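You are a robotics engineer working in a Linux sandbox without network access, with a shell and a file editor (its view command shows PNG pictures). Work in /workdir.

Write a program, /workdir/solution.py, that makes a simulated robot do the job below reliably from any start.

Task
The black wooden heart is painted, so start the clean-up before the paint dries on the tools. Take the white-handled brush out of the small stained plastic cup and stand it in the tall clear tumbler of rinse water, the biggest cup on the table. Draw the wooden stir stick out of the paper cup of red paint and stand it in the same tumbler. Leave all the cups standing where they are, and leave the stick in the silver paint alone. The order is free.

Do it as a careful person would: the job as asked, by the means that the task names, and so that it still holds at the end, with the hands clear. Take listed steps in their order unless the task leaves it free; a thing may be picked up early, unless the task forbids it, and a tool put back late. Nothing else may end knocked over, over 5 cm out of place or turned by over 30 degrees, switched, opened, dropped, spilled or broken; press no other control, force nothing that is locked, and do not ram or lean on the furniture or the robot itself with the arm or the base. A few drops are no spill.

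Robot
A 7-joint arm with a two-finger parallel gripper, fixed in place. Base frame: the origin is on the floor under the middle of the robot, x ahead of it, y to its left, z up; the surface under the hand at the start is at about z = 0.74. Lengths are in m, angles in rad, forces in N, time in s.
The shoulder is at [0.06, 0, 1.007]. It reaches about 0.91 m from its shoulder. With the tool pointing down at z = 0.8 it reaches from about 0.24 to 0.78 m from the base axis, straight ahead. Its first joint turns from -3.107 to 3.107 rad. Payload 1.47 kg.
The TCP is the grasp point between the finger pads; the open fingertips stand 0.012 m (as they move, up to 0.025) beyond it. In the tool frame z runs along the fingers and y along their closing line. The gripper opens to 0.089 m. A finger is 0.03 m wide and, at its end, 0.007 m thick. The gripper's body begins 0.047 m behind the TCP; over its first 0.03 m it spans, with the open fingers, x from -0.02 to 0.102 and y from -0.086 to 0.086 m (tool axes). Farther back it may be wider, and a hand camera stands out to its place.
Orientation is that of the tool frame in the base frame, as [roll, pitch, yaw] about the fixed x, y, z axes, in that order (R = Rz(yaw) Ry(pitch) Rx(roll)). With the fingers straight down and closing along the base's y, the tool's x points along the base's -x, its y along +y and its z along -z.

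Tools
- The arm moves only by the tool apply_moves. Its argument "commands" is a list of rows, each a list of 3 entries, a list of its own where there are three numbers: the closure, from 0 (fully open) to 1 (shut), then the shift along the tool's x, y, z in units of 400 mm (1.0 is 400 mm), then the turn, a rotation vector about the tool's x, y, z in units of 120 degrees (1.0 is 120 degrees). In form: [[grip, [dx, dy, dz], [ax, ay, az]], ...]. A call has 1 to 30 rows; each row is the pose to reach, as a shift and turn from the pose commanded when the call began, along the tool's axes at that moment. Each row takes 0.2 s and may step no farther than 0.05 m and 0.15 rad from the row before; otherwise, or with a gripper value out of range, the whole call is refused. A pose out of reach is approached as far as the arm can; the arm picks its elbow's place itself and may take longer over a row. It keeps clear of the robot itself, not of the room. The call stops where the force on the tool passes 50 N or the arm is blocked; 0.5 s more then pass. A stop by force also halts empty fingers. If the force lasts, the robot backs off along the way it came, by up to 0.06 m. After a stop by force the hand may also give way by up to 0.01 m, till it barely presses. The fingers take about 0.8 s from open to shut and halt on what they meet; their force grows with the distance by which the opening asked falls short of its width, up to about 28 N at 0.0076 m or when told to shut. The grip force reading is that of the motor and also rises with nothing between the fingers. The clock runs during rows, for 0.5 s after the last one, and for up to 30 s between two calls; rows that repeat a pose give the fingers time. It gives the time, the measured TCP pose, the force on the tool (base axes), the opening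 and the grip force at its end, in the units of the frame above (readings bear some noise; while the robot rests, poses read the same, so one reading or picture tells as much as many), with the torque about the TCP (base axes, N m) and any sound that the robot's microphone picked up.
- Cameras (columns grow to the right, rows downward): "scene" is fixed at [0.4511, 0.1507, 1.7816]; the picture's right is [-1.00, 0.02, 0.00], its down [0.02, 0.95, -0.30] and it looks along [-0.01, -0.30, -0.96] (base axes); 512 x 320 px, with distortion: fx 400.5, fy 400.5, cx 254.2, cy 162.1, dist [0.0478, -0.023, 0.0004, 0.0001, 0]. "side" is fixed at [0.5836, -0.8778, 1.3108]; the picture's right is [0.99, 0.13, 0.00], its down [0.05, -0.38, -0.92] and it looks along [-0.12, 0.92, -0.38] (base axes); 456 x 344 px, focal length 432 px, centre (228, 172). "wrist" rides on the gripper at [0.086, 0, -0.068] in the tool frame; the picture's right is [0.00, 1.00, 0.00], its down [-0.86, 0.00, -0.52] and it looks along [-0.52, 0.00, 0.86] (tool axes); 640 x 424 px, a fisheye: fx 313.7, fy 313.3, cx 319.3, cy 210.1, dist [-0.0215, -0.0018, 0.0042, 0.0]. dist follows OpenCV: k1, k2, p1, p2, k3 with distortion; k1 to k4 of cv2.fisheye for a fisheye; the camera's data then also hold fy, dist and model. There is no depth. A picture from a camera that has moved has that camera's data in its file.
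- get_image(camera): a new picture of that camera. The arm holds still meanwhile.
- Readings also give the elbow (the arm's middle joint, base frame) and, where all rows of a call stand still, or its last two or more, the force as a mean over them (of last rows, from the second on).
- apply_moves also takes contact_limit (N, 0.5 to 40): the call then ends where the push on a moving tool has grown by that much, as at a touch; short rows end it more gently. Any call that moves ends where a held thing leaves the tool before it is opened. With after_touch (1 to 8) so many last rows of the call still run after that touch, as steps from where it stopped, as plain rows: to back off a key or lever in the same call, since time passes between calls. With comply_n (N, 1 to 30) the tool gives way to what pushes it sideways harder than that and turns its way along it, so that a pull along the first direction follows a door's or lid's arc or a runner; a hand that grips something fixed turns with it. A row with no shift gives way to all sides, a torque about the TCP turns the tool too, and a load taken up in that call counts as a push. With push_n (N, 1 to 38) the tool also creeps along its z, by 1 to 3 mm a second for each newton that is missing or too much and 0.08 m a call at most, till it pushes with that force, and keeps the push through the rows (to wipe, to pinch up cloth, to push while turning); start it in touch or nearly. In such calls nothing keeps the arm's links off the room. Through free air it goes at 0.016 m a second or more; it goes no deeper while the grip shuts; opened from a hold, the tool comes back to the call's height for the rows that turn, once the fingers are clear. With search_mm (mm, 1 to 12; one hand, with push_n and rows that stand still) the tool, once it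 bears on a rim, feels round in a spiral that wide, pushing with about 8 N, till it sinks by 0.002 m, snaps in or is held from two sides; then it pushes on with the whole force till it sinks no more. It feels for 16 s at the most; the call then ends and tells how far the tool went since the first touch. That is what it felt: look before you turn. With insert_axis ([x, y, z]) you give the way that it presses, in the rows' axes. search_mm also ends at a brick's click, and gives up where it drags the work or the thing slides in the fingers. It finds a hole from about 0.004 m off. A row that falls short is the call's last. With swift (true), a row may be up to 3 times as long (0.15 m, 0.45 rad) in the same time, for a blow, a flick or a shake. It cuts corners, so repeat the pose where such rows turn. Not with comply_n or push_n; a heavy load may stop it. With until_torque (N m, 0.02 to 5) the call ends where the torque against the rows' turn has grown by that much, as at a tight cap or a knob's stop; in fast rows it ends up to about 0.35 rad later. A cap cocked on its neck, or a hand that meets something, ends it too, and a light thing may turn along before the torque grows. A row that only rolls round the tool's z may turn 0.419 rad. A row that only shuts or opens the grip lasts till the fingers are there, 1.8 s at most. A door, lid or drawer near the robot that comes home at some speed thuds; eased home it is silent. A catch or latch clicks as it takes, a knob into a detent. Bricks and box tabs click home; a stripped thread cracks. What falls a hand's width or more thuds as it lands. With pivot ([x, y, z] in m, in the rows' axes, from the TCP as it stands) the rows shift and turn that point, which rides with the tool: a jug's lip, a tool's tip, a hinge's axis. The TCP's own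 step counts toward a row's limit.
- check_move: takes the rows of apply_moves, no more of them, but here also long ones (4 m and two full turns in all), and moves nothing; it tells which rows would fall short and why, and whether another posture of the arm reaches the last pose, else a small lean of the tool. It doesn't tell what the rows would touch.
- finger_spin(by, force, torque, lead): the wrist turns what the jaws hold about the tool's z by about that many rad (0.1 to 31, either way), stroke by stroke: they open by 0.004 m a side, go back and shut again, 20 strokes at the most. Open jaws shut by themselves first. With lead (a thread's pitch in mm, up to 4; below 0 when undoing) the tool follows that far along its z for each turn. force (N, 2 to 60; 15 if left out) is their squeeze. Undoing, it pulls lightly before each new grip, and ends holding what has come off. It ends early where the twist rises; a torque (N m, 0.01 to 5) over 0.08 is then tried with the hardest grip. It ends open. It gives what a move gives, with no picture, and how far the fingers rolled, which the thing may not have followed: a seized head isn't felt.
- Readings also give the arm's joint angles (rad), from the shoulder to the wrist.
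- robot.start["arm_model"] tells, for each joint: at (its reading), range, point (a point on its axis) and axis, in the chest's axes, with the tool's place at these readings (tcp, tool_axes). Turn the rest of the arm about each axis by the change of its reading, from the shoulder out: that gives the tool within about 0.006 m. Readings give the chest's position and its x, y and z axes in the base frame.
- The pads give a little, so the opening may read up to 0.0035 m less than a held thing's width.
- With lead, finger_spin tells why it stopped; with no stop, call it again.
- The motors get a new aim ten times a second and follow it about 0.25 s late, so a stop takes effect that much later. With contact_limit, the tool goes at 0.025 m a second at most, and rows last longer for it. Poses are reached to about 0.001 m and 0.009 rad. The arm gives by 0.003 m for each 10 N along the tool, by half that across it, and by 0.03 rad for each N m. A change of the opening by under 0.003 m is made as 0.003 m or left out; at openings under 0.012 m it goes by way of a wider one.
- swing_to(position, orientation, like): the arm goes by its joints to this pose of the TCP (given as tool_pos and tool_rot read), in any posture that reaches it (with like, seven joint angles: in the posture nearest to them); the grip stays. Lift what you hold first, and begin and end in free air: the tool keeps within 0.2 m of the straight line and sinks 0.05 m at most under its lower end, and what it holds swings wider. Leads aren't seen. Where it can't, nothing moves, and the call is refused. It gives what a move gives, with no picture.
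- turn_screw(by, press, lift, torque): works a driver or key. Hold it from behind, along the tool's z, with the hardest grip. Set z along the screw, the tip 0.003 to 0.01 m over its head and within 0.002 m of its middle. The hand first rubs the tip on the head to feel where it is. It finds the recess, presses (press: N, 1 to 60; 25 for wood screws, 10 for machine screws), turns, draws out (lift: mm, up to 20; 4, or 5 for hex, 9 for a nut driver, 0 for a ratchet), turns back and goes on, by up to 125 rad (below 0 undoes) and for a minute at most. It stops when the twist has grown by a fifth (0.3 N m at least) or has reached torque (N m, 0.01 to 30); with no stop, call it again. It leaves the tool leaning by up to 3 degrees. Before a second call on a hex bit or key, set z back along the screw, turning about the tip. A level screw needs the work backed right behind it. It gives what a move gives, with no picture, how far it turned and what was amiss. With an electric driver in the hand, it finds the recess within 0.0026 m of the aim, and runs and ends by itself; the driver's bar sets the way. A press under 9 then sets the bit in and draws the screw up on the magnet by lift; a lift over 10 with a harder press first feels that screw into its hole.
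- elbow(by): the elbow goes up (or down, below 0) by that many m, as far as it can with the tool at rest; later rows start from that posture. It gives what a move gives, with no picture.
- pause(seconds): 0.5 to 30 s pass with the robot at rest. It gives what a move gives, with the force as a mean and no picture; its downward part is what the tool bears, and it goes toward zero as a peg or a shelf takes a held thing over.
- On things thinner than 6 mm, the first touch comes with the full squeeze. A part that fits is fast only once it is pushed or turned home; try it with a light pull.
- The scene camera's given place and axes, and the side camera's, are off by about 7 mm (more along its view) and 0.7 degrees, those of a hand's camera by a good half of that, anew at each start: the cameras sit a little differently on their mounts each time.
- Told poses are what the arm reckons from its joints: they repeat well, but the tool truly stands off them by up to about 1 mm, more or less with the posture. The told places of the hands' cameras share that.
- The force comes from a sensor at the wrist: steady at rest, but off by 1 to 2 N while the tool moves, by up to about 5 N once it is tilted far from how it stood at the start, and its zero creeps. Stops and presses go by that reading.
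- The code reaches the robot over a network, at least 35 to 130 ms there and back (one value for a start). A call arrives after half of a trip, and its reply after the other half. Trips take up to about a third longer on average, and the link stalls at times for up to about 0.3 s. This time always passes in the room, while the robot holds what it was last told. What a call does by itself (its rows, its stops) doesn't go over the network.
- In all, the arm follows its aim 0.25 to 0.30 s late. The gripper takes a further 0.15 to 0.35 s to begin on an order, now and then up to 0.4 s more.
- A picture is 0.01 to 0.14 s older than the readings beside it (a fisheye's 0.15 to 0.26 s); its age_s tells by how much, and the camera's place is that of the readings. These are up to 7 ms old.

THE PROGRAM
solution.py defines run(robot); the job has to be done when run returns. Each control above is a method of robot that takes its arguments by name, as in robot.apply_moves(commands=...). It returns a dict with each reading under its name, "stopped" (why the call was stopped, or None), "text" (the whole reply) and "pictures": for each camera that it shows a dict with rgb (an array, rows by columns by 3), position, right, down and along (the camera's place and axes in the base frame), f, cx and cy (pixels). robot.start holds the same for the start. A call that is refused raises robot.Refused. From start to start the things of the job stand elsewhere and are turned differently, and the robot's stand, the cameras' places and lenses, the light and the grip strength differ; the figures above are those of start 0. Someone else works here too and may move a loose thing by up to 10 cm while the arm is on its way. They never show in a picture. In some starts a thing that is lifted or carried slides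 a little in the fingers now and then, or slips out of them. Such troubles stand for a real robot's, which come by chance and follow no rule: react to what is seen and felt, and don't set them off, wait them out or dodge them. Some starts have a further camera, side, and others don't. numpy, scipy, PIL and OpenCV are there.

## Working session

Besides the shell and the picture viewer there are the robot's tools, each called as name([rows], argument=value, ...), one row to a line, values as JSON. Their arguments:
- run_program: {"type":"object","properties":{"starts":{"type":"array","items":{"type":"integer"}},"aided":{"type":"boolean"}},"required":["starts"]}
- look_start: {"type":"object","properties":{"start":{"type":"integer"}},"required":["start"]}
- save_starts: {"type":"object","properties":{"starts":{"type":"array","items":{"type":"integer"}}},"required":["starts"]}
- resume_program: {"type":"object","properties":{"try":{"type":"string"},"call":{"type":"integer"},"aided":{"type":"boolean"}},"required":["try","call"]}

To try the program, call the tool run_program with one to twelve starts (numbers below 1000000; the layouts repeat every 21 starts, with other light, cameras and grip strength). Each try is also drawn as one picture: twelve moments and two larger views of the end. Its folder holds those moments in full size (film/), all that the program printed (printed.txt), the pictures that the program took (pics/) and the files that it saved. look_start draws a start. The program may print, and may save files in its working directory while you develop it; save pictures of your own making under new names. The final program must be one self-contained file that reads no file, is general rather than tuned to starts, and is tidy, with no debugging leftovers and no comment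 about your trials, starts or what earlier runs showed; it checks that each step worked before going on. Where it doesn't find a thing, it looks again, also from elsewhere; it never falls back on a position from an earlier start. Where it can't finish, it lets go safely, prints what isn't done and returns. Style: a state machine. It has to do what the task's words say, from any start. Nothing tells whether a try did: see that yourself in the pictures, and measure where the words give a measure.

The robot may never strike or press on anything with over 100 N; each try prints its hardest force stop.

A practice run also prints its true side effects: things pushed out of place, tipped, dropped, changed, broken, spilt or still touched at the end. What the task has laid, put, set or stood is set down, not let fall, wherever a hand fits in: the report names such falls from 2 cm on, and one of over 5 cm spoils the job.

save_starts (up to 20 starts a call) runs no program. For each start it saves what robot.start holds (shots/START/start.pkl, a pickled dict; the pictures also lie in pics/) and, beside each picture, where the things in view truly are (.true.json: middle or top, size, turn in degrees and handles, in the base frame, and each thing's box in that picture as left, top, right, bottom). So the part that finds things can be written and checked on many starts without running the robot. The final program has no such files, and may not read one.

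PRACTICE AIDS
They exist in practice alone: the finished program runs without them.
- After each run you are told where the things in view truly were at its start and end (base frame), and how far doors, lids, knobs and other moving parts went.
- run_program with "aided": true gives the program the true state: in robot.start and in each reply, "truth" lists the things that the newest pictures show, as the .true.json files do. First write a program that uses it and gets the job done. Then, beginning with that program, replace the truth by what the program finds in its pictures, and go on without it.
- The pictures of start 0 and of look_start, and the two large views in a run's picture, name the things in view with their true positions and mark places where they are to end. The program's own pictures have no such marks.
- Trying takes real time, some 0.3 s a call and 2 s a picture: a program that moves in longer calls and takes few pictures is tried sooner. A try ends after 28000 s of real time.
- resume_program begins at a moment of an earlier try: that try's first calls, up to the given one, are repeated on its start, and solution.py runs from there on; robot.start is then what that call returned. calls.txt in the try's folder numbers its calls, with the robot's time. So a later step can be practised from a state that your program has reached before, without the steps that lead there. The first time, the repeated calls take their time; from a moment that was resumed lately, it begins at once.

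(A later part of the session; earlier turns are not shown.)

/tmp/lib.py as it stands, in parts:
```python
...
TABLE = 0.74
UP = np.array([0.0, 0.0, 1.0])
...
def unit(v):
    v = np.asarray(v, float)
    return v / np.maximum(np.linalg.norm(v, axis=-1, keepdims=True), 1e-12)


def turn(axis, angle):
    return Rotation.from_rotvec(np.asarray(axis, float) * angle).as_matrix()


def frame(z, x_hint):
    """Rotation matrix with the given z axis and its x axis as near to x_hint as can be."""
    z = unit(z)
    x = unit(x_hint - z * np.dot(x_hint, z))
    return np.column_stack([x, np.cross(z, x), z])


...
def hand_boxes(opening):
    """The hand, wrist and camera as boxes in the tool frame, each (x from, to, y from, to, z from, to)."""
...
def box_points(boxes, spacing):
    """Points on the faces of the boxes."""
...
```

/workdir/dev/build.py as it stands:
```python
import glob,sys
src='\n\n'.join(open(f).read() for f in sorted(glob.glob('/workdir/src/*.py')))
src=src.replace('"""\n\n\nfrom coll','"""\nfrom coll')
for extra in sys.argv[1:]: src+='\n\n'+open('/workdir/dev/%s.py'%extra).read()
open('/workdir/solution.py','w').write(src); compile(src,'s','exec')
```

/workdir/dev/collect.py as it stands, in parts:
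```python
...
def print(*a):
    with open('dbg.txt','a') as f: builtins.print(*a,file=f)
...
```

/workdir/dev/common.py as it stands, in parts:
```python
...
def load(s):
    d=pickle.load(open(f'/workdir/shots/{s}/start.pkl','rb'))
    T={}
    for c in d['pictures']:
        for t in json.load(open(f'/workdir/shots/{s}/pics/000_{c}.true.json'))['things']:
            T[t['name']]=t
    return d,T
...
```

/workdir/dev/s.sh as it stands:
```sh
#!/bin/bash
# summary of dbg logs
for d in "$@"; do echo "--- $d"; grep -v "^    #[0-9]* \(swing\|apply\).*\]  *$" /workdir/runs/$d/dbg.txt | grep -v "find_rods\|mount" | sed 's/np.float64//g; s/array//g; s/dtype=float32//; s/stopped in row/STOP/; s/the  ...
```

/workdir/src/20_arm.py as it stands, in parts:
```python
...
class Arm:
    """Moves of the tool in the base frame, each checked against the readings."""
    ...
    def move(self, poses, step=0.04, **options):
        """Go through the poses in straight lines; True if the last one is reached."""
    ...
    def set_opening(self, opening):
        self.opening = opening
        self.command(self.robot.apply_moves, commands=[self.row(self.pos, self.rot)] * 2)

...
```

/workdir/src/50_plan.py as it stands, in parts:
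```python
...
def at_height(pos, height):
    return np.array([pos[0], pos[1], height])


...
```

```bash
cd /workdir && W=200 dev/s.sh 049_start163 049_start152 049_start161 049_start167| grep -v "find_tumblers\|follow_tumbler\|find_standing\|'brush'\|find_shift\|== survey\|== locate\|== confirm"
```

```text
--- 049_start163
 find_rod 11.5s ('stir stick', '0.70 mid [ 0.577 -0.207 0.786] ax [-0.25 -0.51 0.82] err [-0. -0.0026 -0.0048]')
 find_rod 1.0s ('stir stick', '0.76 mid [ 0.578 -0.204 0.791] ax [-0.26 -0.51 0.82] err [ 0.0013 -0.0004 -0.0003]')
== approach stir stick 26.6
 pick z [ 0.1952 0.3747 -0.9064] x [0.4188 0.8038 0.4225] slant 10.0
== grasp stir stick 34.4
== draw stir stick 38.8
== carry stir stick 42.9
HOOK slip stir stick 0.25
{'name': 'red stir stick', 'centre': [0.417, -0.288, 0.741], 'size': [0.01, 0.002, 0.114], 'yaw': -21.0, 'tilt': 90, 'foot_top_z': [0.74, 0.742]} [ 0.32 -0.152 0.74 ]
 find_rod 19.8s ('stir stick', '0.67 mid [ 0.418 -0.288 0.74 ] ax [-0.37 -0.93 0.03] err [ 0.001 0.0003 -0.0009]')
 find_rod 2.0s ('stir stick', '0.82 mid [ 0.418 -0.287 0.742] ax [-0.37 -0.93 -0.02] err [0.001 0.0008 0.001 ]')
== approach stir stick 89.8
 pick z [ 0.1952 0.3747 -0.9064] x [0.4188 0.8038 0.4225] slant 66.0
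== drag stir stick 89.8
 #53 apply 110.6 [0.4025, -0.3366, 0.7703] [-0.6, 0.3, -0.1, 2.4, -0.8, 0.2, 1.4] 0.0 [0.3, 1.7, 0.2] STOP 12: touch
 find_rod 2.6s ('stir stick', '0.82 mid [ 0.44 -0.287 0.742] ax [-0.36 -0.93 -0.04] err [ 0.0001 -0.0005 0.0005]')
== approach stir stick 121.8
 pick z [ 0.1952 0.3747 -0.9064] x [0.4188 0.8038 0.4225] slant 67.0
 find_rod 2.0s ('stir stick', '0.74 mid [ 0.506 -0.319 0.743] ax [-0.41 -0.91 -0.02] err [0.001 0.0004 0.0022]')
 find_rod 2.8s ('stir stick', '0.83 mid [ 0.506 -0.319 0.741] ax [-0.43 -0.9 0.01] err [ 0.0011 0.0001 -0.0004]')
== approach stir stick 153.7
 pick z [ 0.3849 0.8176 -0.4282] x [0.1824 0.3875 0.9037] slant 25.0
== grasp stir stick 172.3
 #86 apply 177.8 [0.4924, -0.3486, 0.7649] [-1.1, 1.1, 0.1, 1.2, 0.8, 1.6, -2.4] 0.0357 [1.0, -4.5, -1.0] STOP 5: touch
== draw stir stick 181.3
 #89 apply 183.2 [0.4919, -0.3483, 0.8363] [-1.1, 0.9, 0.1, 1.3, 0.8, 1.7, -2.4] 0.0071 [0.8, -4.4, -1.6] STOP 7: the held thing left the tool; the commanded pose is now the measured one 
 find_rod 7.3s ('stir stick', '0.56 mid [ 0.512 -0.326 0.74 ] ax [-0.43 -0.9 0.04] err [-0.0004 -0.0008 -0.0006]')
 find_rod 2.1s ('stir stick', '0.84 mid [ 0.513 -0.325 0.741] ax [-0.39 -0.92 -0.01] err [ 0.0006 -0.0003 -0.0001]')
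== approach stir stick 226.8
 pick z [ 0.3408 0.8027 -0.4895] x [0.1913 0.4505 0.872 ] slant 30.0
== grasp stir stick 244.2
 #118 apply 249.8 [0.4995, -0.3561, 0.7658] [-1.1, 1.1, 0.1, 1.1, 0.7, 1.6, -2.4] 0.036 [0.9, -4.5, -0.7] STOP 5: touch
== draw stir stick 253.4
 #121 apply 255.6 [0.5003, -0.3539, 0.8415] [-1.1, 1.0, 0.1, 1.2, 0.7, 1.7, -2.3] 0.0081 [0.7, -4.7, -1.2] STOP 7: the held thing left the tool; the commanded pose is now the measured one 
 find_rod 7.7s ('stir stick', '0.56 mid [ 0.51 -0.323 0.742] ax [-0.45 -0.9 -0.02] err [-0. -0.0002 0.0007]')
 find_rod 2.7s ('stir stick', '0.82 mid [ 0.511 -0.323 0.739] ax [-0.45 -0.89 -0.02] err [ 0.001 0.0003 -0.0016]')
== approach stir stick 298.3
 pick z [ 0.4093 0.817 -0.4062] x [0.1819 0.3631 0.9138] slant 25.0
== grasp stir stick 316.5
 #150 apply 322.1 [0.4958, -0.3517, 0.7644] [-1.1, 1.1, 0.1, 1.2, 0.8, 1.6, -2.4] 0.036 [0.8, -4.8, -1.4] STOP 6: touch
== draw stir stick 325.4
== carry stir stick 329.8
 inhand middle true [-0.0065 0.0004 0.0405] est [-0.0092 -0.0009 0.0412]
 place z [-0.1741 0.0909 -0.9805] x [ 0.8472 -0.4937 -0.1962] axis [-0.2095 0.121 0.9703] foot [0.0054 0.0015 0.012 ]
== lower stir stick 335.6
 inhand middle true [-0.0073 -0.0001 0.0407] est [-0.0092 -0.0009 0.0412]
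 inhand middle true [-0.0072 0.0002 0.0402] est [-0.0092 -0.0009 0.0412]
== release stir stick 345.7
 REFUSED swing_to it found no way there; nothing moved
 REFUSED swing_to it found no way there; nothing moved
== choose brush 359.9
== choose 359.9
--- 049_start152
 find_rod 8.3s ('stir stick', '0.71 mid [ 0.629 -0.156 0.784] ax [-0.27 -0.47 0.84] err [ 0.0019 -0.0017 -0.0072]')
 find_rod 1.5s ('stir stick', '0.78 mid [ 0.628 -0.153 0.789] ax [-0.26 -0.52 0.82] err [ 0.0007 0.0013 -0.0021]')
== approach stir stick 25.4
 pick z [ 0.1951 0.3821 -0.9033] x [0.4107 0.8045 0.429 ] slant 10.0
== grasp stir stick 32.8
== draw stir stick 37.0
== carry stir stick 41.6
HOOK slip stir stick 0.4
{'name': 'red stir stick', 'centre': [0.434, -0.249, 0.741], 'size': [0.01, 0.002, 0.114], 'yaw': -44.0, 'tilt': 90, 'foot_top_z': [0.74, 0.742]} [ 0.386 -0.24 0.74 ]
 find_rod 7.6s ('stir stick', '0.63 mid [ 0.436 -0.245 0.733] ax [-0.68 -0.74 0.01] err [ 0.0021 0.0038 -0.0079]')
 find_rod 6.4s ('stir stick', None)
 find_rod 7.6s ('stir stick', '0.66 mid [ 0.436 -0.246 0.733] ax [-0.69 -0.73 0.01] err [ 0.0022 0.0029 -0.0077]')
 find_rod 2.4s ('stir stick', None)
 find_rod 8.2s ('stir stick', '0.66 mid [ 0.436 -0.245 0.734] ax [-0.68 -0.73 0.01] err [ 0.0024 0.0037 -0.0067]')
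 find_rod 1.6s ('stir stick', None)
 find_rod 8.1s ('stir stick', '0.66 mid [ 0.437 -0.245 0.734] ax [-0.68 -0.74 0.02] err [ 0.0026 0.004 -0.0074]')
 find_rod 1.6s ('stir stick', None)
== choose brush 171.1
== choose 171.1
--- 049_start161
 find_rod 11.5s ('stir stick', '0.72 mid [ 0.628 -0.155 0.784] ax [-0.29 -0.49 0.82] err [ 0.0009 -0.0005 -0.0071]')
 find_rod 1.1s ('stir stick', '0.77 mid [ 0.627 -0.153 0.79 ] ax [-0.25 -0.52 0.82] err [-0.0003 0.0007 -0.0011]')
== approach stir stick 27.1
 pick z [ 0.1804 0.3794 -0.9075] x [0.3898 0.8195 0.4201] slant 10.0
== grasp stir stick 35.0
== draw stir stick 39.4
== carry stir stick 44.3
HOOK slip stir stick 0.7
{'name': 'red stir stick', 'centre': [0.478, -0.158, 0.741], 'size': [0.01, 0.002, 0.114], 'yaw': 3.0, 'tilt': 90, 'foot_top_z': [0.74, 0.742]} [ 0.428 -0.066 0.74 ]
 find_rod 7.9s ('stir stick', '0.77 mid [ 0.478 -0.156 0.738] ax [ 0.04 -1. -0.01] err [ 0.0002 0.002 -0.0034]')
 find_rod 1.9s ('stir stick', '0.81 mid [ 0.478 -0.156 0.741] ax [ 0.05 -1. -0.03] err [-0.0002 0.002 0.0005]')
== approach stir stick 94.5
 pick z [-0.0416 0.8799 -0.4734] x [-0.0224 0.4729 0.8808] slant 30.0
== grasp stir stick 112.4
 #56 apply 118.1 [0.4795, -0.1888, 0.7649] [-0.8, 0.9, 0.1, 1.5, 0.6, 1.6, -2.7] 0.0364 [0.0, -0.4, 0.4] STOP 6: touch
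== draw stir stick 121.8
== carry stir stick 126.2
 inhand middle true [-0.0069 0.0007 0.0396] est [-0.005 -0.0005 0.0407]
 place z [-0.1113 -0.065 -0.9917] x [ 0.859 0.4955 -0.1289] axis [-0.3244 -0.1873 0.9272] foot [0.0146 0.0084 0.012 ]
== lower stir stick 131.3
 inhand middle true [-0.0065 0.0009 0.0402] est [-0.005 -0.0005 0.0407]
 inhand middle true [-0.0063 0.0004 0.0399] est [-0.005 -0.0005 0.0407]
== release stir stick 141.7
== choose brush 155.8
== choose 155.8
--- 049_start167
 find_rod 11.3s ('stir stick', '0.74 mid [ 0.574 -0.104 0.788] ax [-0.27 -0.52 0.81] err [-0.0033 0.0002 -0.0029]')
 find_rod 1.3s ('stir stick', '0.76 mid [ 0.574 -0.105 0.791] ax [-0.22 -0.5 0.84] err [-0.0033 -0.0005 0.0001]')
== approach stir stick 26.9
 pick z [ 0.1575 0.3618 -0.9189] x [0.3667 0.8425 0.3946] slant 10.0
== grasp stir stick 34.5
== draw stir stick 39.0
== carry stir stick 43.0
HOOK slip stir stick 0.55
{'name': 'red stir stick', 'centre': [0.38, -0.129, 0.741], 'size': [0.01, 0.002, 0.114], 'yaw': -9.0, 'tilt': 90, 'foot_top_z': [0.74, 0.742]} [ 0.292 -0.01 0.74 ]
 find_rod 13.7s ('stir stick', '0.72 mid [ 0.378 -0.126 0.742] ax [-0.18 -0.98 -0.02] err [-0.0017 0.0034 0.0005]')
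 REFUSED swing_to it found no way there; nothing moved
 REFUSED swing_to it found no way there; nothing moved
 find_rod 1.8s ('stir stick', '0.86 mid [ 0.379 -0.124 0.744] ax [-0.16 -0.99 -0.01] err [-0.0014 0.0045 0.0029]')
== approach stir stick 92.3
 pick z [ 0.1575 0.3618 -0.9189] x [0.3667 0.8425 0.3946] slant 68.0
== drag stir stick 92.3
 #56 apply 113.4 [0.3689, -0.1513, 0.7701] [-0.4, 0.2, -0.0, 2.4, -0.2, 0.9, 2.9] 0.0 [0.5, 0.5, 1.0] STOP 13: touch
 find_rod 2.3s ('stir stick', '0.83 mid [ 0.425 -0.129 0.743] ax [-0.14 -0.99 -0.01] err [-0.0018 0.0003 0.0022]')
== approach stir stick 130.4
 pick z [ 0.1248 0.8613 -0.4926] x [0.0707 0.4875 0.8703] slant 30.0
== grasp stir stick 148.7
 #73 apply 154.2 [0.4231, -0.1626, 0.765] [-0.8, 0.7, 0.0, 2.0, 0.7, 1.4, -2.7] 0.0356 [1.3, -0.5, 0.6] STOP 6: touch
== draw stir stick 157.7
== carry stir stick 162.0
 inhand middle true [-0.0042 -0.0004 0.0423] est [-0.0023 -0.0007 0.0408]
 place z [-0.1409 -0.0006 -0.99 ] x [ 0.99 -0.0003 -0.1409] axis [-0.3746 0. 0.9272] foot [0.0169 0. 0.012 ]
== lower stir stick 167.4
 inhand middle true [-0.0042 -0.0006 0.0433] est [-0.0023 -0.0007 0.0408]
 inhand middle true [-0.0046 -0.0004 0.0432] est [-0.0023 -0.0007 0.0408]
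== release stir stick 177.5
== choose brush 190.2
== choose 190.2
```

```bash
cd /workdir && head -5 runs/045_start156/calls.txt; cat runs/045_start156/printed.txt | head; sed -n 20,45p runs/043_start156/calls.txt; sed -n 25,50p runs/049_start156/calls.txt; grep -n "#2[3-9]\|#30" runs/049_start156/dbg.txt | cut -c1-150 | head; sed -n 20,40p runs/045_start156/calls.txt
```

```text
1 3.2 s swing_to
2 3.3 s get_image
3 5.3 s swing_to
4 5.3 s get_image
5 6.7 s swing_to
20 37.0 s apply_moves
21 39.0 s apply_moves
22 40.8 s apply_moves
23 42.0 s apply_moves
24 43.4 s apply_moves
25 45.0 s apply_moves
26 45.0 s get_image
27 46.0 s check_move
28 47.7 s apply_moves
29 49.7 s apply_moves
30 51.3 s swing_to
31 51.4 s get_image
32 54.0 s swing_to
33 54.0 s get_image
34 55.9 s swing_to
35 56.0 s get_image
36 60.0 s swing_to
37 60.1 s get_image
38 62.9 s swing_to
39 62.9 s get_image
40 64.4 s swing_to
41 64.5 s get_image
42 66.8 s swing_to
43 66.9 s get_image
44 82.1 s swing_to
45 82.1 s get_image
25 44.6 s apply_moves
26 44.6 s get_image
27 45.5 s check_move
28 49.1 s apply_moves
29 51.1 s apply_moves
30 52.4 s swing_to
31 52.5 s get_image
32 54.4 s swing_to
33 54.5 s get_image
34 55.9 s swing_to
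35 56.0 s get_image
36 60.3 s swing_to
37 60.4 s get_image
38 62.4 s swing_to
39 62.5 s get_image
40 64.0 s swing_to
41 64.0 s get_image
42 66.4 s swing_to
43 66.5 s get_image
44 81.7 s swing_to
45 81.8 s get_image
46 84.5 s swing_to
47 88.3 s swing_to
48 88.3 s get_image
49 96.5 s swing_to
50 96.5 s check_move
32:    #23 apply 41.5 [0.3706, -0.0935, 1.0513] [-0.5, -0.5, -0.1, 2.3, 0.4, 1.4, -1.7] 0.0096 [-0.1, 0.6, -0.4]  
33:    #24 apply 43.0 [0.3706, -0.0936, 1.0515] [-0.5, -0.5, -0.1, 2.3, 0.4, 1.4, -1.7] 0.0256 [-0.1, 0.5, -0.4]  
34:    #25 apply 44.6 [0.3706, -0.0936, 1.0515] [-0.5, -0.5, -0.1, 2.3, 0.4, 1.4, -1.7] 0.0 [-0.1, 0.4, -0.4]  
36:    #28 apply 49.1 [0.2768, -0.0736, 1.0515] [-0.8, -0.9, 0.4, 2.4, 0.2, 1.6, -0.1] 0.0 [0.2, 0.1, 0.5]  
38:    #29 apply 51.1 [0.2769, -0.0736, 1.0516] [-0.8, -0.9, 0.4, 2.4, 0.2, 1.6, -0.1] 0.0884 [0.0, 0.1, 0.4]  
39:    #30 swing 52.4 [0.2554, -0.1044, 1.0428] [-0.7, -1.0, -0.0, 2.6, 0.2, 1.5, -0.2] 0.0884 [-0.2, 0.7, 0.0]  
20 37.0 s apply_moves
21 39.0 s apply_moves
22 40.8 s apply_moves
23 42.0 s apply_moves
24 43.4 s apply_moves
25 45.0 s apply_moves
26 45.0 s get_image
27 46.0 s check_move
28 47.7 s apply_moves
29 49.7 s apply_moves
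30 51.3 s swing_to
31 51.4 s get_image
32 54.0 s swing_to
33 54.0 s get_image
34 55.9 s swing_to
35 56.0 s get_image
36 60.0 s swing_to
37 60.1 s get_image
38 62.9 s swing_to
39 62.9 s get_image
40 64.4 s swing_to
```

View /workdir/runs/049_start156/film.png

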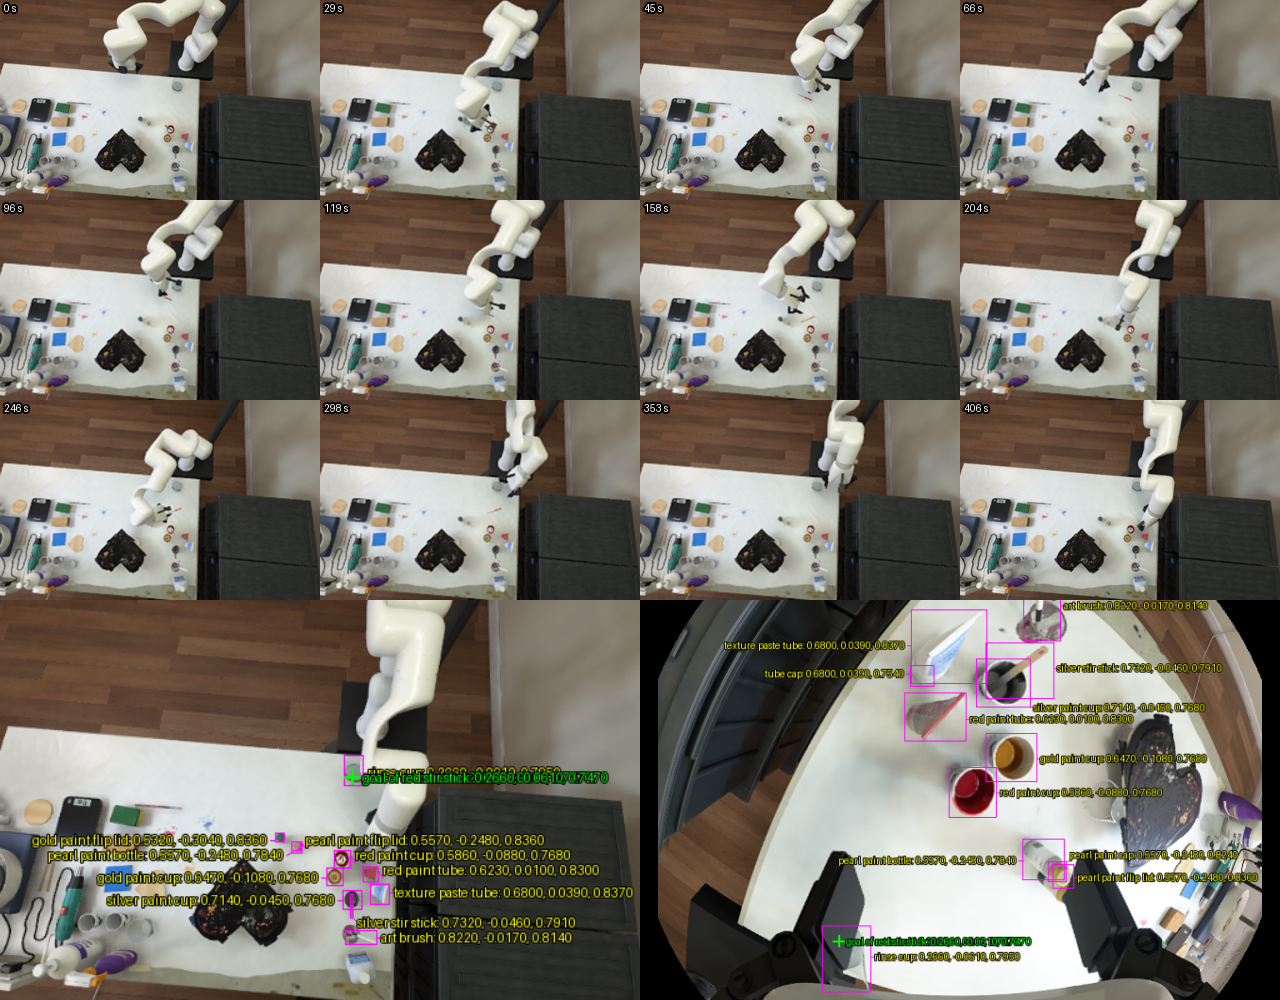

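```bash
cd /workdir && diff runs/043_start156/calls.txt runs/045_start156/calls.txt | head -8; diff runs/043_start156/calls.txt runs/046_start156/calls.txt | head -4; diff runs/045_start156/calls.txt runs/046_start156/calls.txt | head -4; sed -n 60,82p runs/045_start156/calls.txt; wc -l runs/043_start156/calls.txt
```

```text
56,530c56,451
< 56 105.3 s apply_moves
< 57 106.3 s apply_moves
< 58 108.2 s apply_moves
< 59 109.8 s apply_moves
< 60 110.8 s apply_moves
< 61 112.1 s apply_moves
< 62 113.7 s apply_moves
56,57c56,57
< 56 105.3 s apply_moves
< 57 106.3 s apply_moves
---
58,451c58,401
< 58 108.1 s apply_moves
< 59 109.3 s apply_moves
< 60 111.3 s apply_moves
60 111.3 s apply_moves
61 112.9 s apply_moves
62 119.5 s apply_moves
63 124.2 s apply_moves
64 130.7 s pause
65 134.5 s apply_moves
66 141.1 s pause
67 147.7 s apply_moves
68 148.7 s apply_moves
69 154.7 s apply_moves
70 156.3 s apply_moves
71 157.3 s apply_moves
72 157.3 s get_image
73 158.4 s apply_moves
74 159.6 s apply_moves
75 160.8 s apply_moves
76 162.4 s apply_moves
77 163.7 s apply_moves
78 165.2 s apply_moves
79 166.9 s apply_moves
80 167.9 s apply_moves
81 174.4 s pause
82 178.2 s apply_moves
530 runs/043_start156/calls.txt
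```

```bash
cd /workdir && cat > dev/pinch4.py <<'E'
import builtins
def run(robot):
    arm=Arm(robot); out=open('dbg.txt','w')
    def say(*a): builtins.print(*a,file=out,flush=True)
    def truth():
        for cam in ('wrist','scene'):
            tr=robot.get_image(camera=cam)['truth']; tr=tr['things'] if isinstance(tr,dict) else tr
            t=[t for t in tr if t['name']=='red stir stick']
            if t: break
        if not t: return None
        t=t[0]; az=np.radians(t['yaw']-90)
        return np.array(t['centre']),np.array([np.cos(az),np.sin(az),0]),t
    rng=np.random.default_rng(1)
    HOME=np.array([0.36,-0.40,0]); U0=np.array([-0.6,-0.8,0])
    for n,(slant,press,widths,at) in enumerate(TRIALS):
        found=truth()
        if not found: say('lost'); return
        c,u,t=found
        if u@U0<0: u=-u
        if u@U0<0.5: say('turned'); 
        def rot_for(u,extra=0):
            s=np.radians(slant+extra); z=-(u*np.cos(s)+UP*np.sin(s)); y=unit(np.cross(UP,u)); y=y*np.sign(y@arm.rot[:,1]); return frame(z,np.cross(y,z))
        rot=rot_for(turn(UP,rng.normal()*0.025)@u)
        grip=c+u*(0.057-at)+rot[:,1]*rng.uniform(-0.002,0.002)
        tips=box_points(hand_boxes(0.01)[:6:5],1); g=at_height(grip,TABLE+0.003-(tips@rot[2]).min())
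        arm.set_opening(0.03)
        if not (arm.move([(g+0.02*UP,rot)],step=0.03) and arm.move([(g,rot)],step=0.01)): say('blocked'); return
        arm.move([(g-0.01*UP,rot)],step=0.001,contact_limit=2.5)
        if press: arm.move([(arm.pos-press*UP,rot)],step=0.001)
        line=[slant,widths,t['yaw'],'ctr z',c[2]]
        for w in widths:
            arm.set_opening(w); r=arm.reading; line+=['w',r['grip_width'],'gf',r['gripper_force']]
        p=arm.pos.copy(); line.append('|')
        h=at_height(HOME,p[2]); r0=rot_for(U0); X=np.array([0.05,0,0]); r1=rot_for(U0,40)
        def held():
            f=truth(); return f is not None and f[0][2]>TABLE+0.008
        phases=[('draw',lambda:arm.move([(p+0.05*UP,rot)],step=0.012)),
                ('fast',lambda:arm.move([(h+0.05*UP,r0)]+[(h+0.04*UP+X,r0),(h+0.08*UP-X,r0)]*3,step=0.04)),
                ('tilt',lambda:arm.move([(h+0.09*UP,r1),(h+0.09*UP+X,r1),(h+0.04*UP,r0)],step=0.04))]
        for name,f in phases:
            f(); stop=arm.reading['stopped']
            if not held(): line+=['LOST in',name,arm.width,arm.reading['gripper_force'],(stop or '')[:60]]; break
            line+=[name,arm.width,arm.reading['gripper_force'],(stop or '')[:60]]
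        else: line.append('HELD'); arm.move([(h+0.003*UP,r0)],step=0.01)
        say(*line)
        arm.set_opening(0.03); arm.move([(arm.pos+0.05*UP,arm.rot)],step=0.03)
TRIALS=[(45,0.002,(0.009,),.024),(68,0.002,(0.009,),.024),(30,0.002,(0.009,),.024)]*8
E
python3 dev/build.py pinch4
```

```text
(no output)
```

resume_program(try="043_start156", call=55, aided=true)

```text
start 156: the program ran to its end; ended at 596 s after 358 calls; force stops 0; side effects: none; picture: runs/050_start156/film.png
truly, at the start (base frame, m): art brush middle [0.822, -0.017, 0.814], turned 179.0 degrees; rinse cup middle [0.266, -0.061, 0.795], turned 17.0 degrees; red stir stick middle [0.577, -0.104, 0.791], turned -20.0 degrees; gold paint flip lid middle [0.532, -0.304, 0.836], turned to -0.0 degrees (shut 0.0, open 150.0); gold paint cap middle [0.532, -0.304, 0.824], turned -1.0 degrees; pearl paint flip lid middle [0.557, -0.248, 0.836], turned to -0.0 degrees (shut 0.0, open 150.0); pearl paint cap middle [0.557, -0.248, 0.824], turned -5.0 degrees; gold paint bottle middle [0.532, -0.304, 0.784], turned -1.0 degrees; pearl paint bottle middle [0.557, -0.248, 0.784], turned -5.0 degrees
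truly, at the end (base frame, m): art brush middle [0.822, -0.017, 0.814], turned 179.0 degrees; rinse cup middle [0.266, -0.061, 0.795], turned 17.0 degrees; red stir stick middle [0.38, -0.373, 0.741], turned -36.0 degrees; gold paint cap middle [0.532, -0.304, 0.824], turned -1.0 degrees; gold paint flip lid middle [0.532, -0.304, 0.836], turned to -0.0 degrees (shut 0.0, open 150.0); gold paint bottle middle [0.532, -0.304, 0.784], turned -1.0 degrees; pearl paint cap middle [0.557, -0.248, 0.824], turned -5.0 degrees; pearl paint flip lid middle [0.557, -0.248, 0.836], turned to -0.0 degrees (shut 0.0, open 150.0); pearl paint bottle middle [0.557, -0.248, 0.784], turned -5.0 degrees; portion cup middle [0.691, -0.449, 0.766], turned 157.0 degrees; portion cup middle [0.694, -0.321, 0.766], turned 161.0 degrees; red paint cup middle [0.585, -0.089, 0.768], turned -6.0 degrees; craft brush middle [0.448, -0.778, 0.744], turned 180.0 degrees; painted heart middle [0.747, -0.407, 0.795], turned -90.0 degrees; gold paint cup middle [0.647, -0.108, 0.768], turned -10.0 degrees
truly, parts that move: gold paint flip lid turns from 0 (shut) to 150 (open) degrees: -0 at the start, -0 to -0 on the way, -0 at the end; pearl paint flip lid turns from 0 (shut) to 150 (open) degrees: -0 at the start, -0 to -0 on the way, -0 at the end
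```

```bash
cd /workdir && cut -c1-240 runs/050_start156/dbg.txt
```

```text
45 (0.009,) -6.0 ctr z 0.741 w 0.0096 gf 1.5 | draw 0.0096 1.5  fast 0.0096 1.6  tilt 0.0096 1.5  HELD
68 (0.009,) -36.0 ctr z 0.741 w 0.0096 gf 0.6 | LOST in draw 0.0096 0.0 
30 (0.009,) -35.0 ctr z 0.741 w 0.0096 gf 5.6 | LOST in draw 0.0189 0.1 stopped in row 4: the held thing left the tool; the commande
45 (0.009,) -36.0 ctr z 0.741 w 0.0096 gf 1.5 | draw 0.0096 1.5  fast 0.0096 1.5  tilt 0.0096 1.6  HELD
68 (0.009,) -36.0 ctr z 0.741 w 0.0096 gf 1.5 | draw 0.0096 1.5  fast 0.0096 1.3  tilt 0.0096 1.0  HELD
30 (0.009,) -38.0 ctr z 0.741 w 0.0096 gf 0.1 | LOST in draw 0.0096 0.1 
45 (0.009,) -38.0 ctr z 0.741 w 0.0096 gf 0.3 | draw 0.0096 0.7  fast 0.0096 1.0  tilt 0.0096 0.1  HELD
68 (0.009,) -35.0 ctr z 0.741 w 0.0096 gf 1.4 | draw 0.0096 0.8  fast 0.0096 1.2  tilt 0.0096 1.1  HELD
30 (0.009,) -36.0 ctr z 0.741 w 0.0096 gf 0.8 | draw 0.0096 0.9  fast 0.0096 1.2  tilt 0.0096 1.2  HELD
45 (0.009,) -37.0 ctr z 0.741 w 0.0096 gf 0.8 | draw 0.0096 0.5  fast 0.0096 0.4  tilt 0.0096 0.7  HELD
68 (0.009,) -36.0 ctr z 0.741 w 0.0096 gf 0.5 | draw 0.0096 0.7  fast 0.0096 0.8  tilt 0.0096 0.5  HELD
30 (0.009,) -38.0 ctr z 0.741 w 0.0096 gf 3.5 | draw 0.0096 3.3  fast 0.0096 3.9  tilt 0.0096 3.2  HELD
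45 (0.009,) -38.0 ctr z 0.741 w 0.0137 gf 3.3 | LOST in draw 0.0096 0.8 stopped in row 1: the held thing left the tool; the commande
68 (0.009,) -37.0 ctr z 0.741 w 0.0096 gf 3.2 | draw 0.0096 2.8  fast 0.0096 2.2  tilt 0.0096 1.7  HELD
30 (0.009,) -37.0 ctr z 0.741 w 0.0096 gf 3.0 | draw 0.0096 3.7  fast 0.0096 3.5  tilt 0.0096 3.2  HELD
45 (0.009,) -36.0 ctr z 0.741 w 0.0096 gf 2.2 | draw 0.0096 2.0  fast 0.0096 1.8  tilt 0.0096 2.0  HELD
68 (0.009,) -37.0 ctr z 0.741 w 0.0096 gf 0.8 | draw 0.0096 0.6  fast 0.0096 0.3  LOST in tilt 0.0092 0.0 
30 (0.009,) -34.0 ctr z 0.741 w 0.0096 gf 3.4 | draw 0.0096 3.5  fast 0.0096 3.1  tilt 0.0096 3.2  HELD
45 (0.009,) -39.0 ctr z 0.741 w 0.0096 gf 1.6 | draw 0.0096 2.5  fast 0.0096 1.3  tilt 0.0096 1.9  HELD
68 (0.009,) -38.0 ctr z 0.741 w 0.0096 gf 2.2 | draw 0.0096 2.9  fast 0.0096 2.5  tilt 0.0096 2.3  HELD
30 (0.009,) -35.0 ctr z 0.741 w 0.0096 gf 4.8 | LOST in draw 0.0081 0.1 stopped in row 4: the held thing left the tool; the commande
45 (0.009,) -34.0 ctr z 0.741 w 0.0096 gf 2.4 | draw 0.0096 2.3  fast 0.0096 1.8  tilt 0.0096 2.2  HELD
68 (0.009,) -36.0 ctr z 0.741 w 0.0096 gf 1.0 | draw 0.0096 0.2  fast 0.0096 0.8  tilt 0.0096 0.6  HELD
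30 (0.009,) -35.0 ctr z 0.741 w 0.0096 gf 1.6 | draw 0.0096 1.1  fast 0.0096 1.6  tilt 0.0096 0.8  HELD
```

```bash
cd /workdir && W=200 dev/s.sh 049_start162 | tail -42 | grep -v REFUSED; cat dev/peek.py; python3 - <<'E'
import pickle,numpy as np,cv2
L=pickle.load(open('/workdir/runs/049_start162/log.pkl','rb'))
A=[p for p in L if p['tag']=='approach'][-4:]
im=np.vstack([np.hstack([a['rgb'] for a in A[:2]]),np.hstack([a['rgb'] for a in A[2:]])])
cv2.imwrite('/workdir/v/a162.png',im[:,:,::-1])
E
```

```text
== drag stir stick 361.7
 #182 apply 384.8 [0.2532, 0.0055, 0.7664] [0.3, -0.4, -0.0, 3.1, -0.6, 0.6, -2.2] 0.0 [-0.4, -0.8, 0.2] STOP 13: touch
== locate stir stick 390.6
 find_rod 1.9s ('stir stick', '0.80 mid [ 0.33 -0.126 0.738] ax [-0.15 0.99 -0. ] err [-0.0006 -0.0015 -0.0033]')
== approach stir stick 401.4
 pick z [ 0.3225 0.1409 -0.936 ] x [0.8577 0.3749 0.3519] slant 95.0
== drag stir stick 401.4
 #196 apply 423.7 [0.3226, -0.0848, 0.7699] [-0.2, -0.1, 0.0, 2.9, -0.8, 0.5, -0.9] 0.0 [-0.7, -0.6, 0.2] STOP 12: touch
== locate stir stick 428.8
 find_rod 2.3s ('stir stick', '0.76 mid [ 0.308 -0.249 0.741] ax [-0.17 0.99 0. ] err [-0.0013 -0.0019 0. ]')
== approach stir stick 440.4
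 find_shift 0.1s (([0. , 0.003, 0. ], ), (0.1782032399161299))
 pick z [ 0.3225 0.1409 -0.936 ] x [0.8577 0.3749 0.3519] slant 95.0
== locate stir stick 457.2
 find_rod 2.1s ('stir stick', '0.75 mid [ 0.307 -0.248 0.739] ax [-0.17 0.99 -0.01] err [-0.0018 -0.001 -0.0016]')
== approach stir stick 469.2
 find_shift 0.1s (([0. , 0.001, 0. ], ), (0.13851466319359707))
 pick z [ 0.3225 0.1409 -0.936 ] x [0.8577 0.3749 0.3519] slant 96.0
== locate stir stick 486.0
 find_rod 2.0s ('stir stick', '0.76 mid [ 0.309 -0.25 0.745] ax [-0.16 0.99 0.02] err [-0.0004 -0.0031 0.0035]')
== approach stir stick 495.4
 find_shift 0.0s (([-0.002, 0.008, 0. ], ), (0.21520632949810314))
 pick z [ 0.3225 0.1409 -0.936 ] x [0.8577 0.3749 0.3519] slant 94.0
== locate stir stick 513.3
 find_rod 1.9s ('stir stick', '0.75 mid [ 0.308 -0.249 0.74 ] ax [-0.17 0.99 0.01] err [-0.0009 -0.0018 -0.0008]')
== approach stir stick 524.9
 find_shift 0.1s (([-0.001, 0.004, 0. ], ), (0.1923187023999519))
 pick z [ 0.3225 0.1409 -0.936 ] x [0.8577 0.3749 0.3519] slant 94.0
== choose brush 541.6
== locate brush 541.6
== choose 541.6
def run(robot):
    print(robot.start.get('text','')[:700])
    r=robot.get_image(camera='wrist')
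    tr=r['truth']; tr=tr['things'] if isinstance(tr,dict) else tr
    rot=Rotation.from_euler('xyz',robot.start['tool_rot']).as_matrix()
    for t in tr:
        if t['name']=='red stir stick': print(t, rot.T@(np.array(t['centre'])-robot.start['tool_pos']))
```

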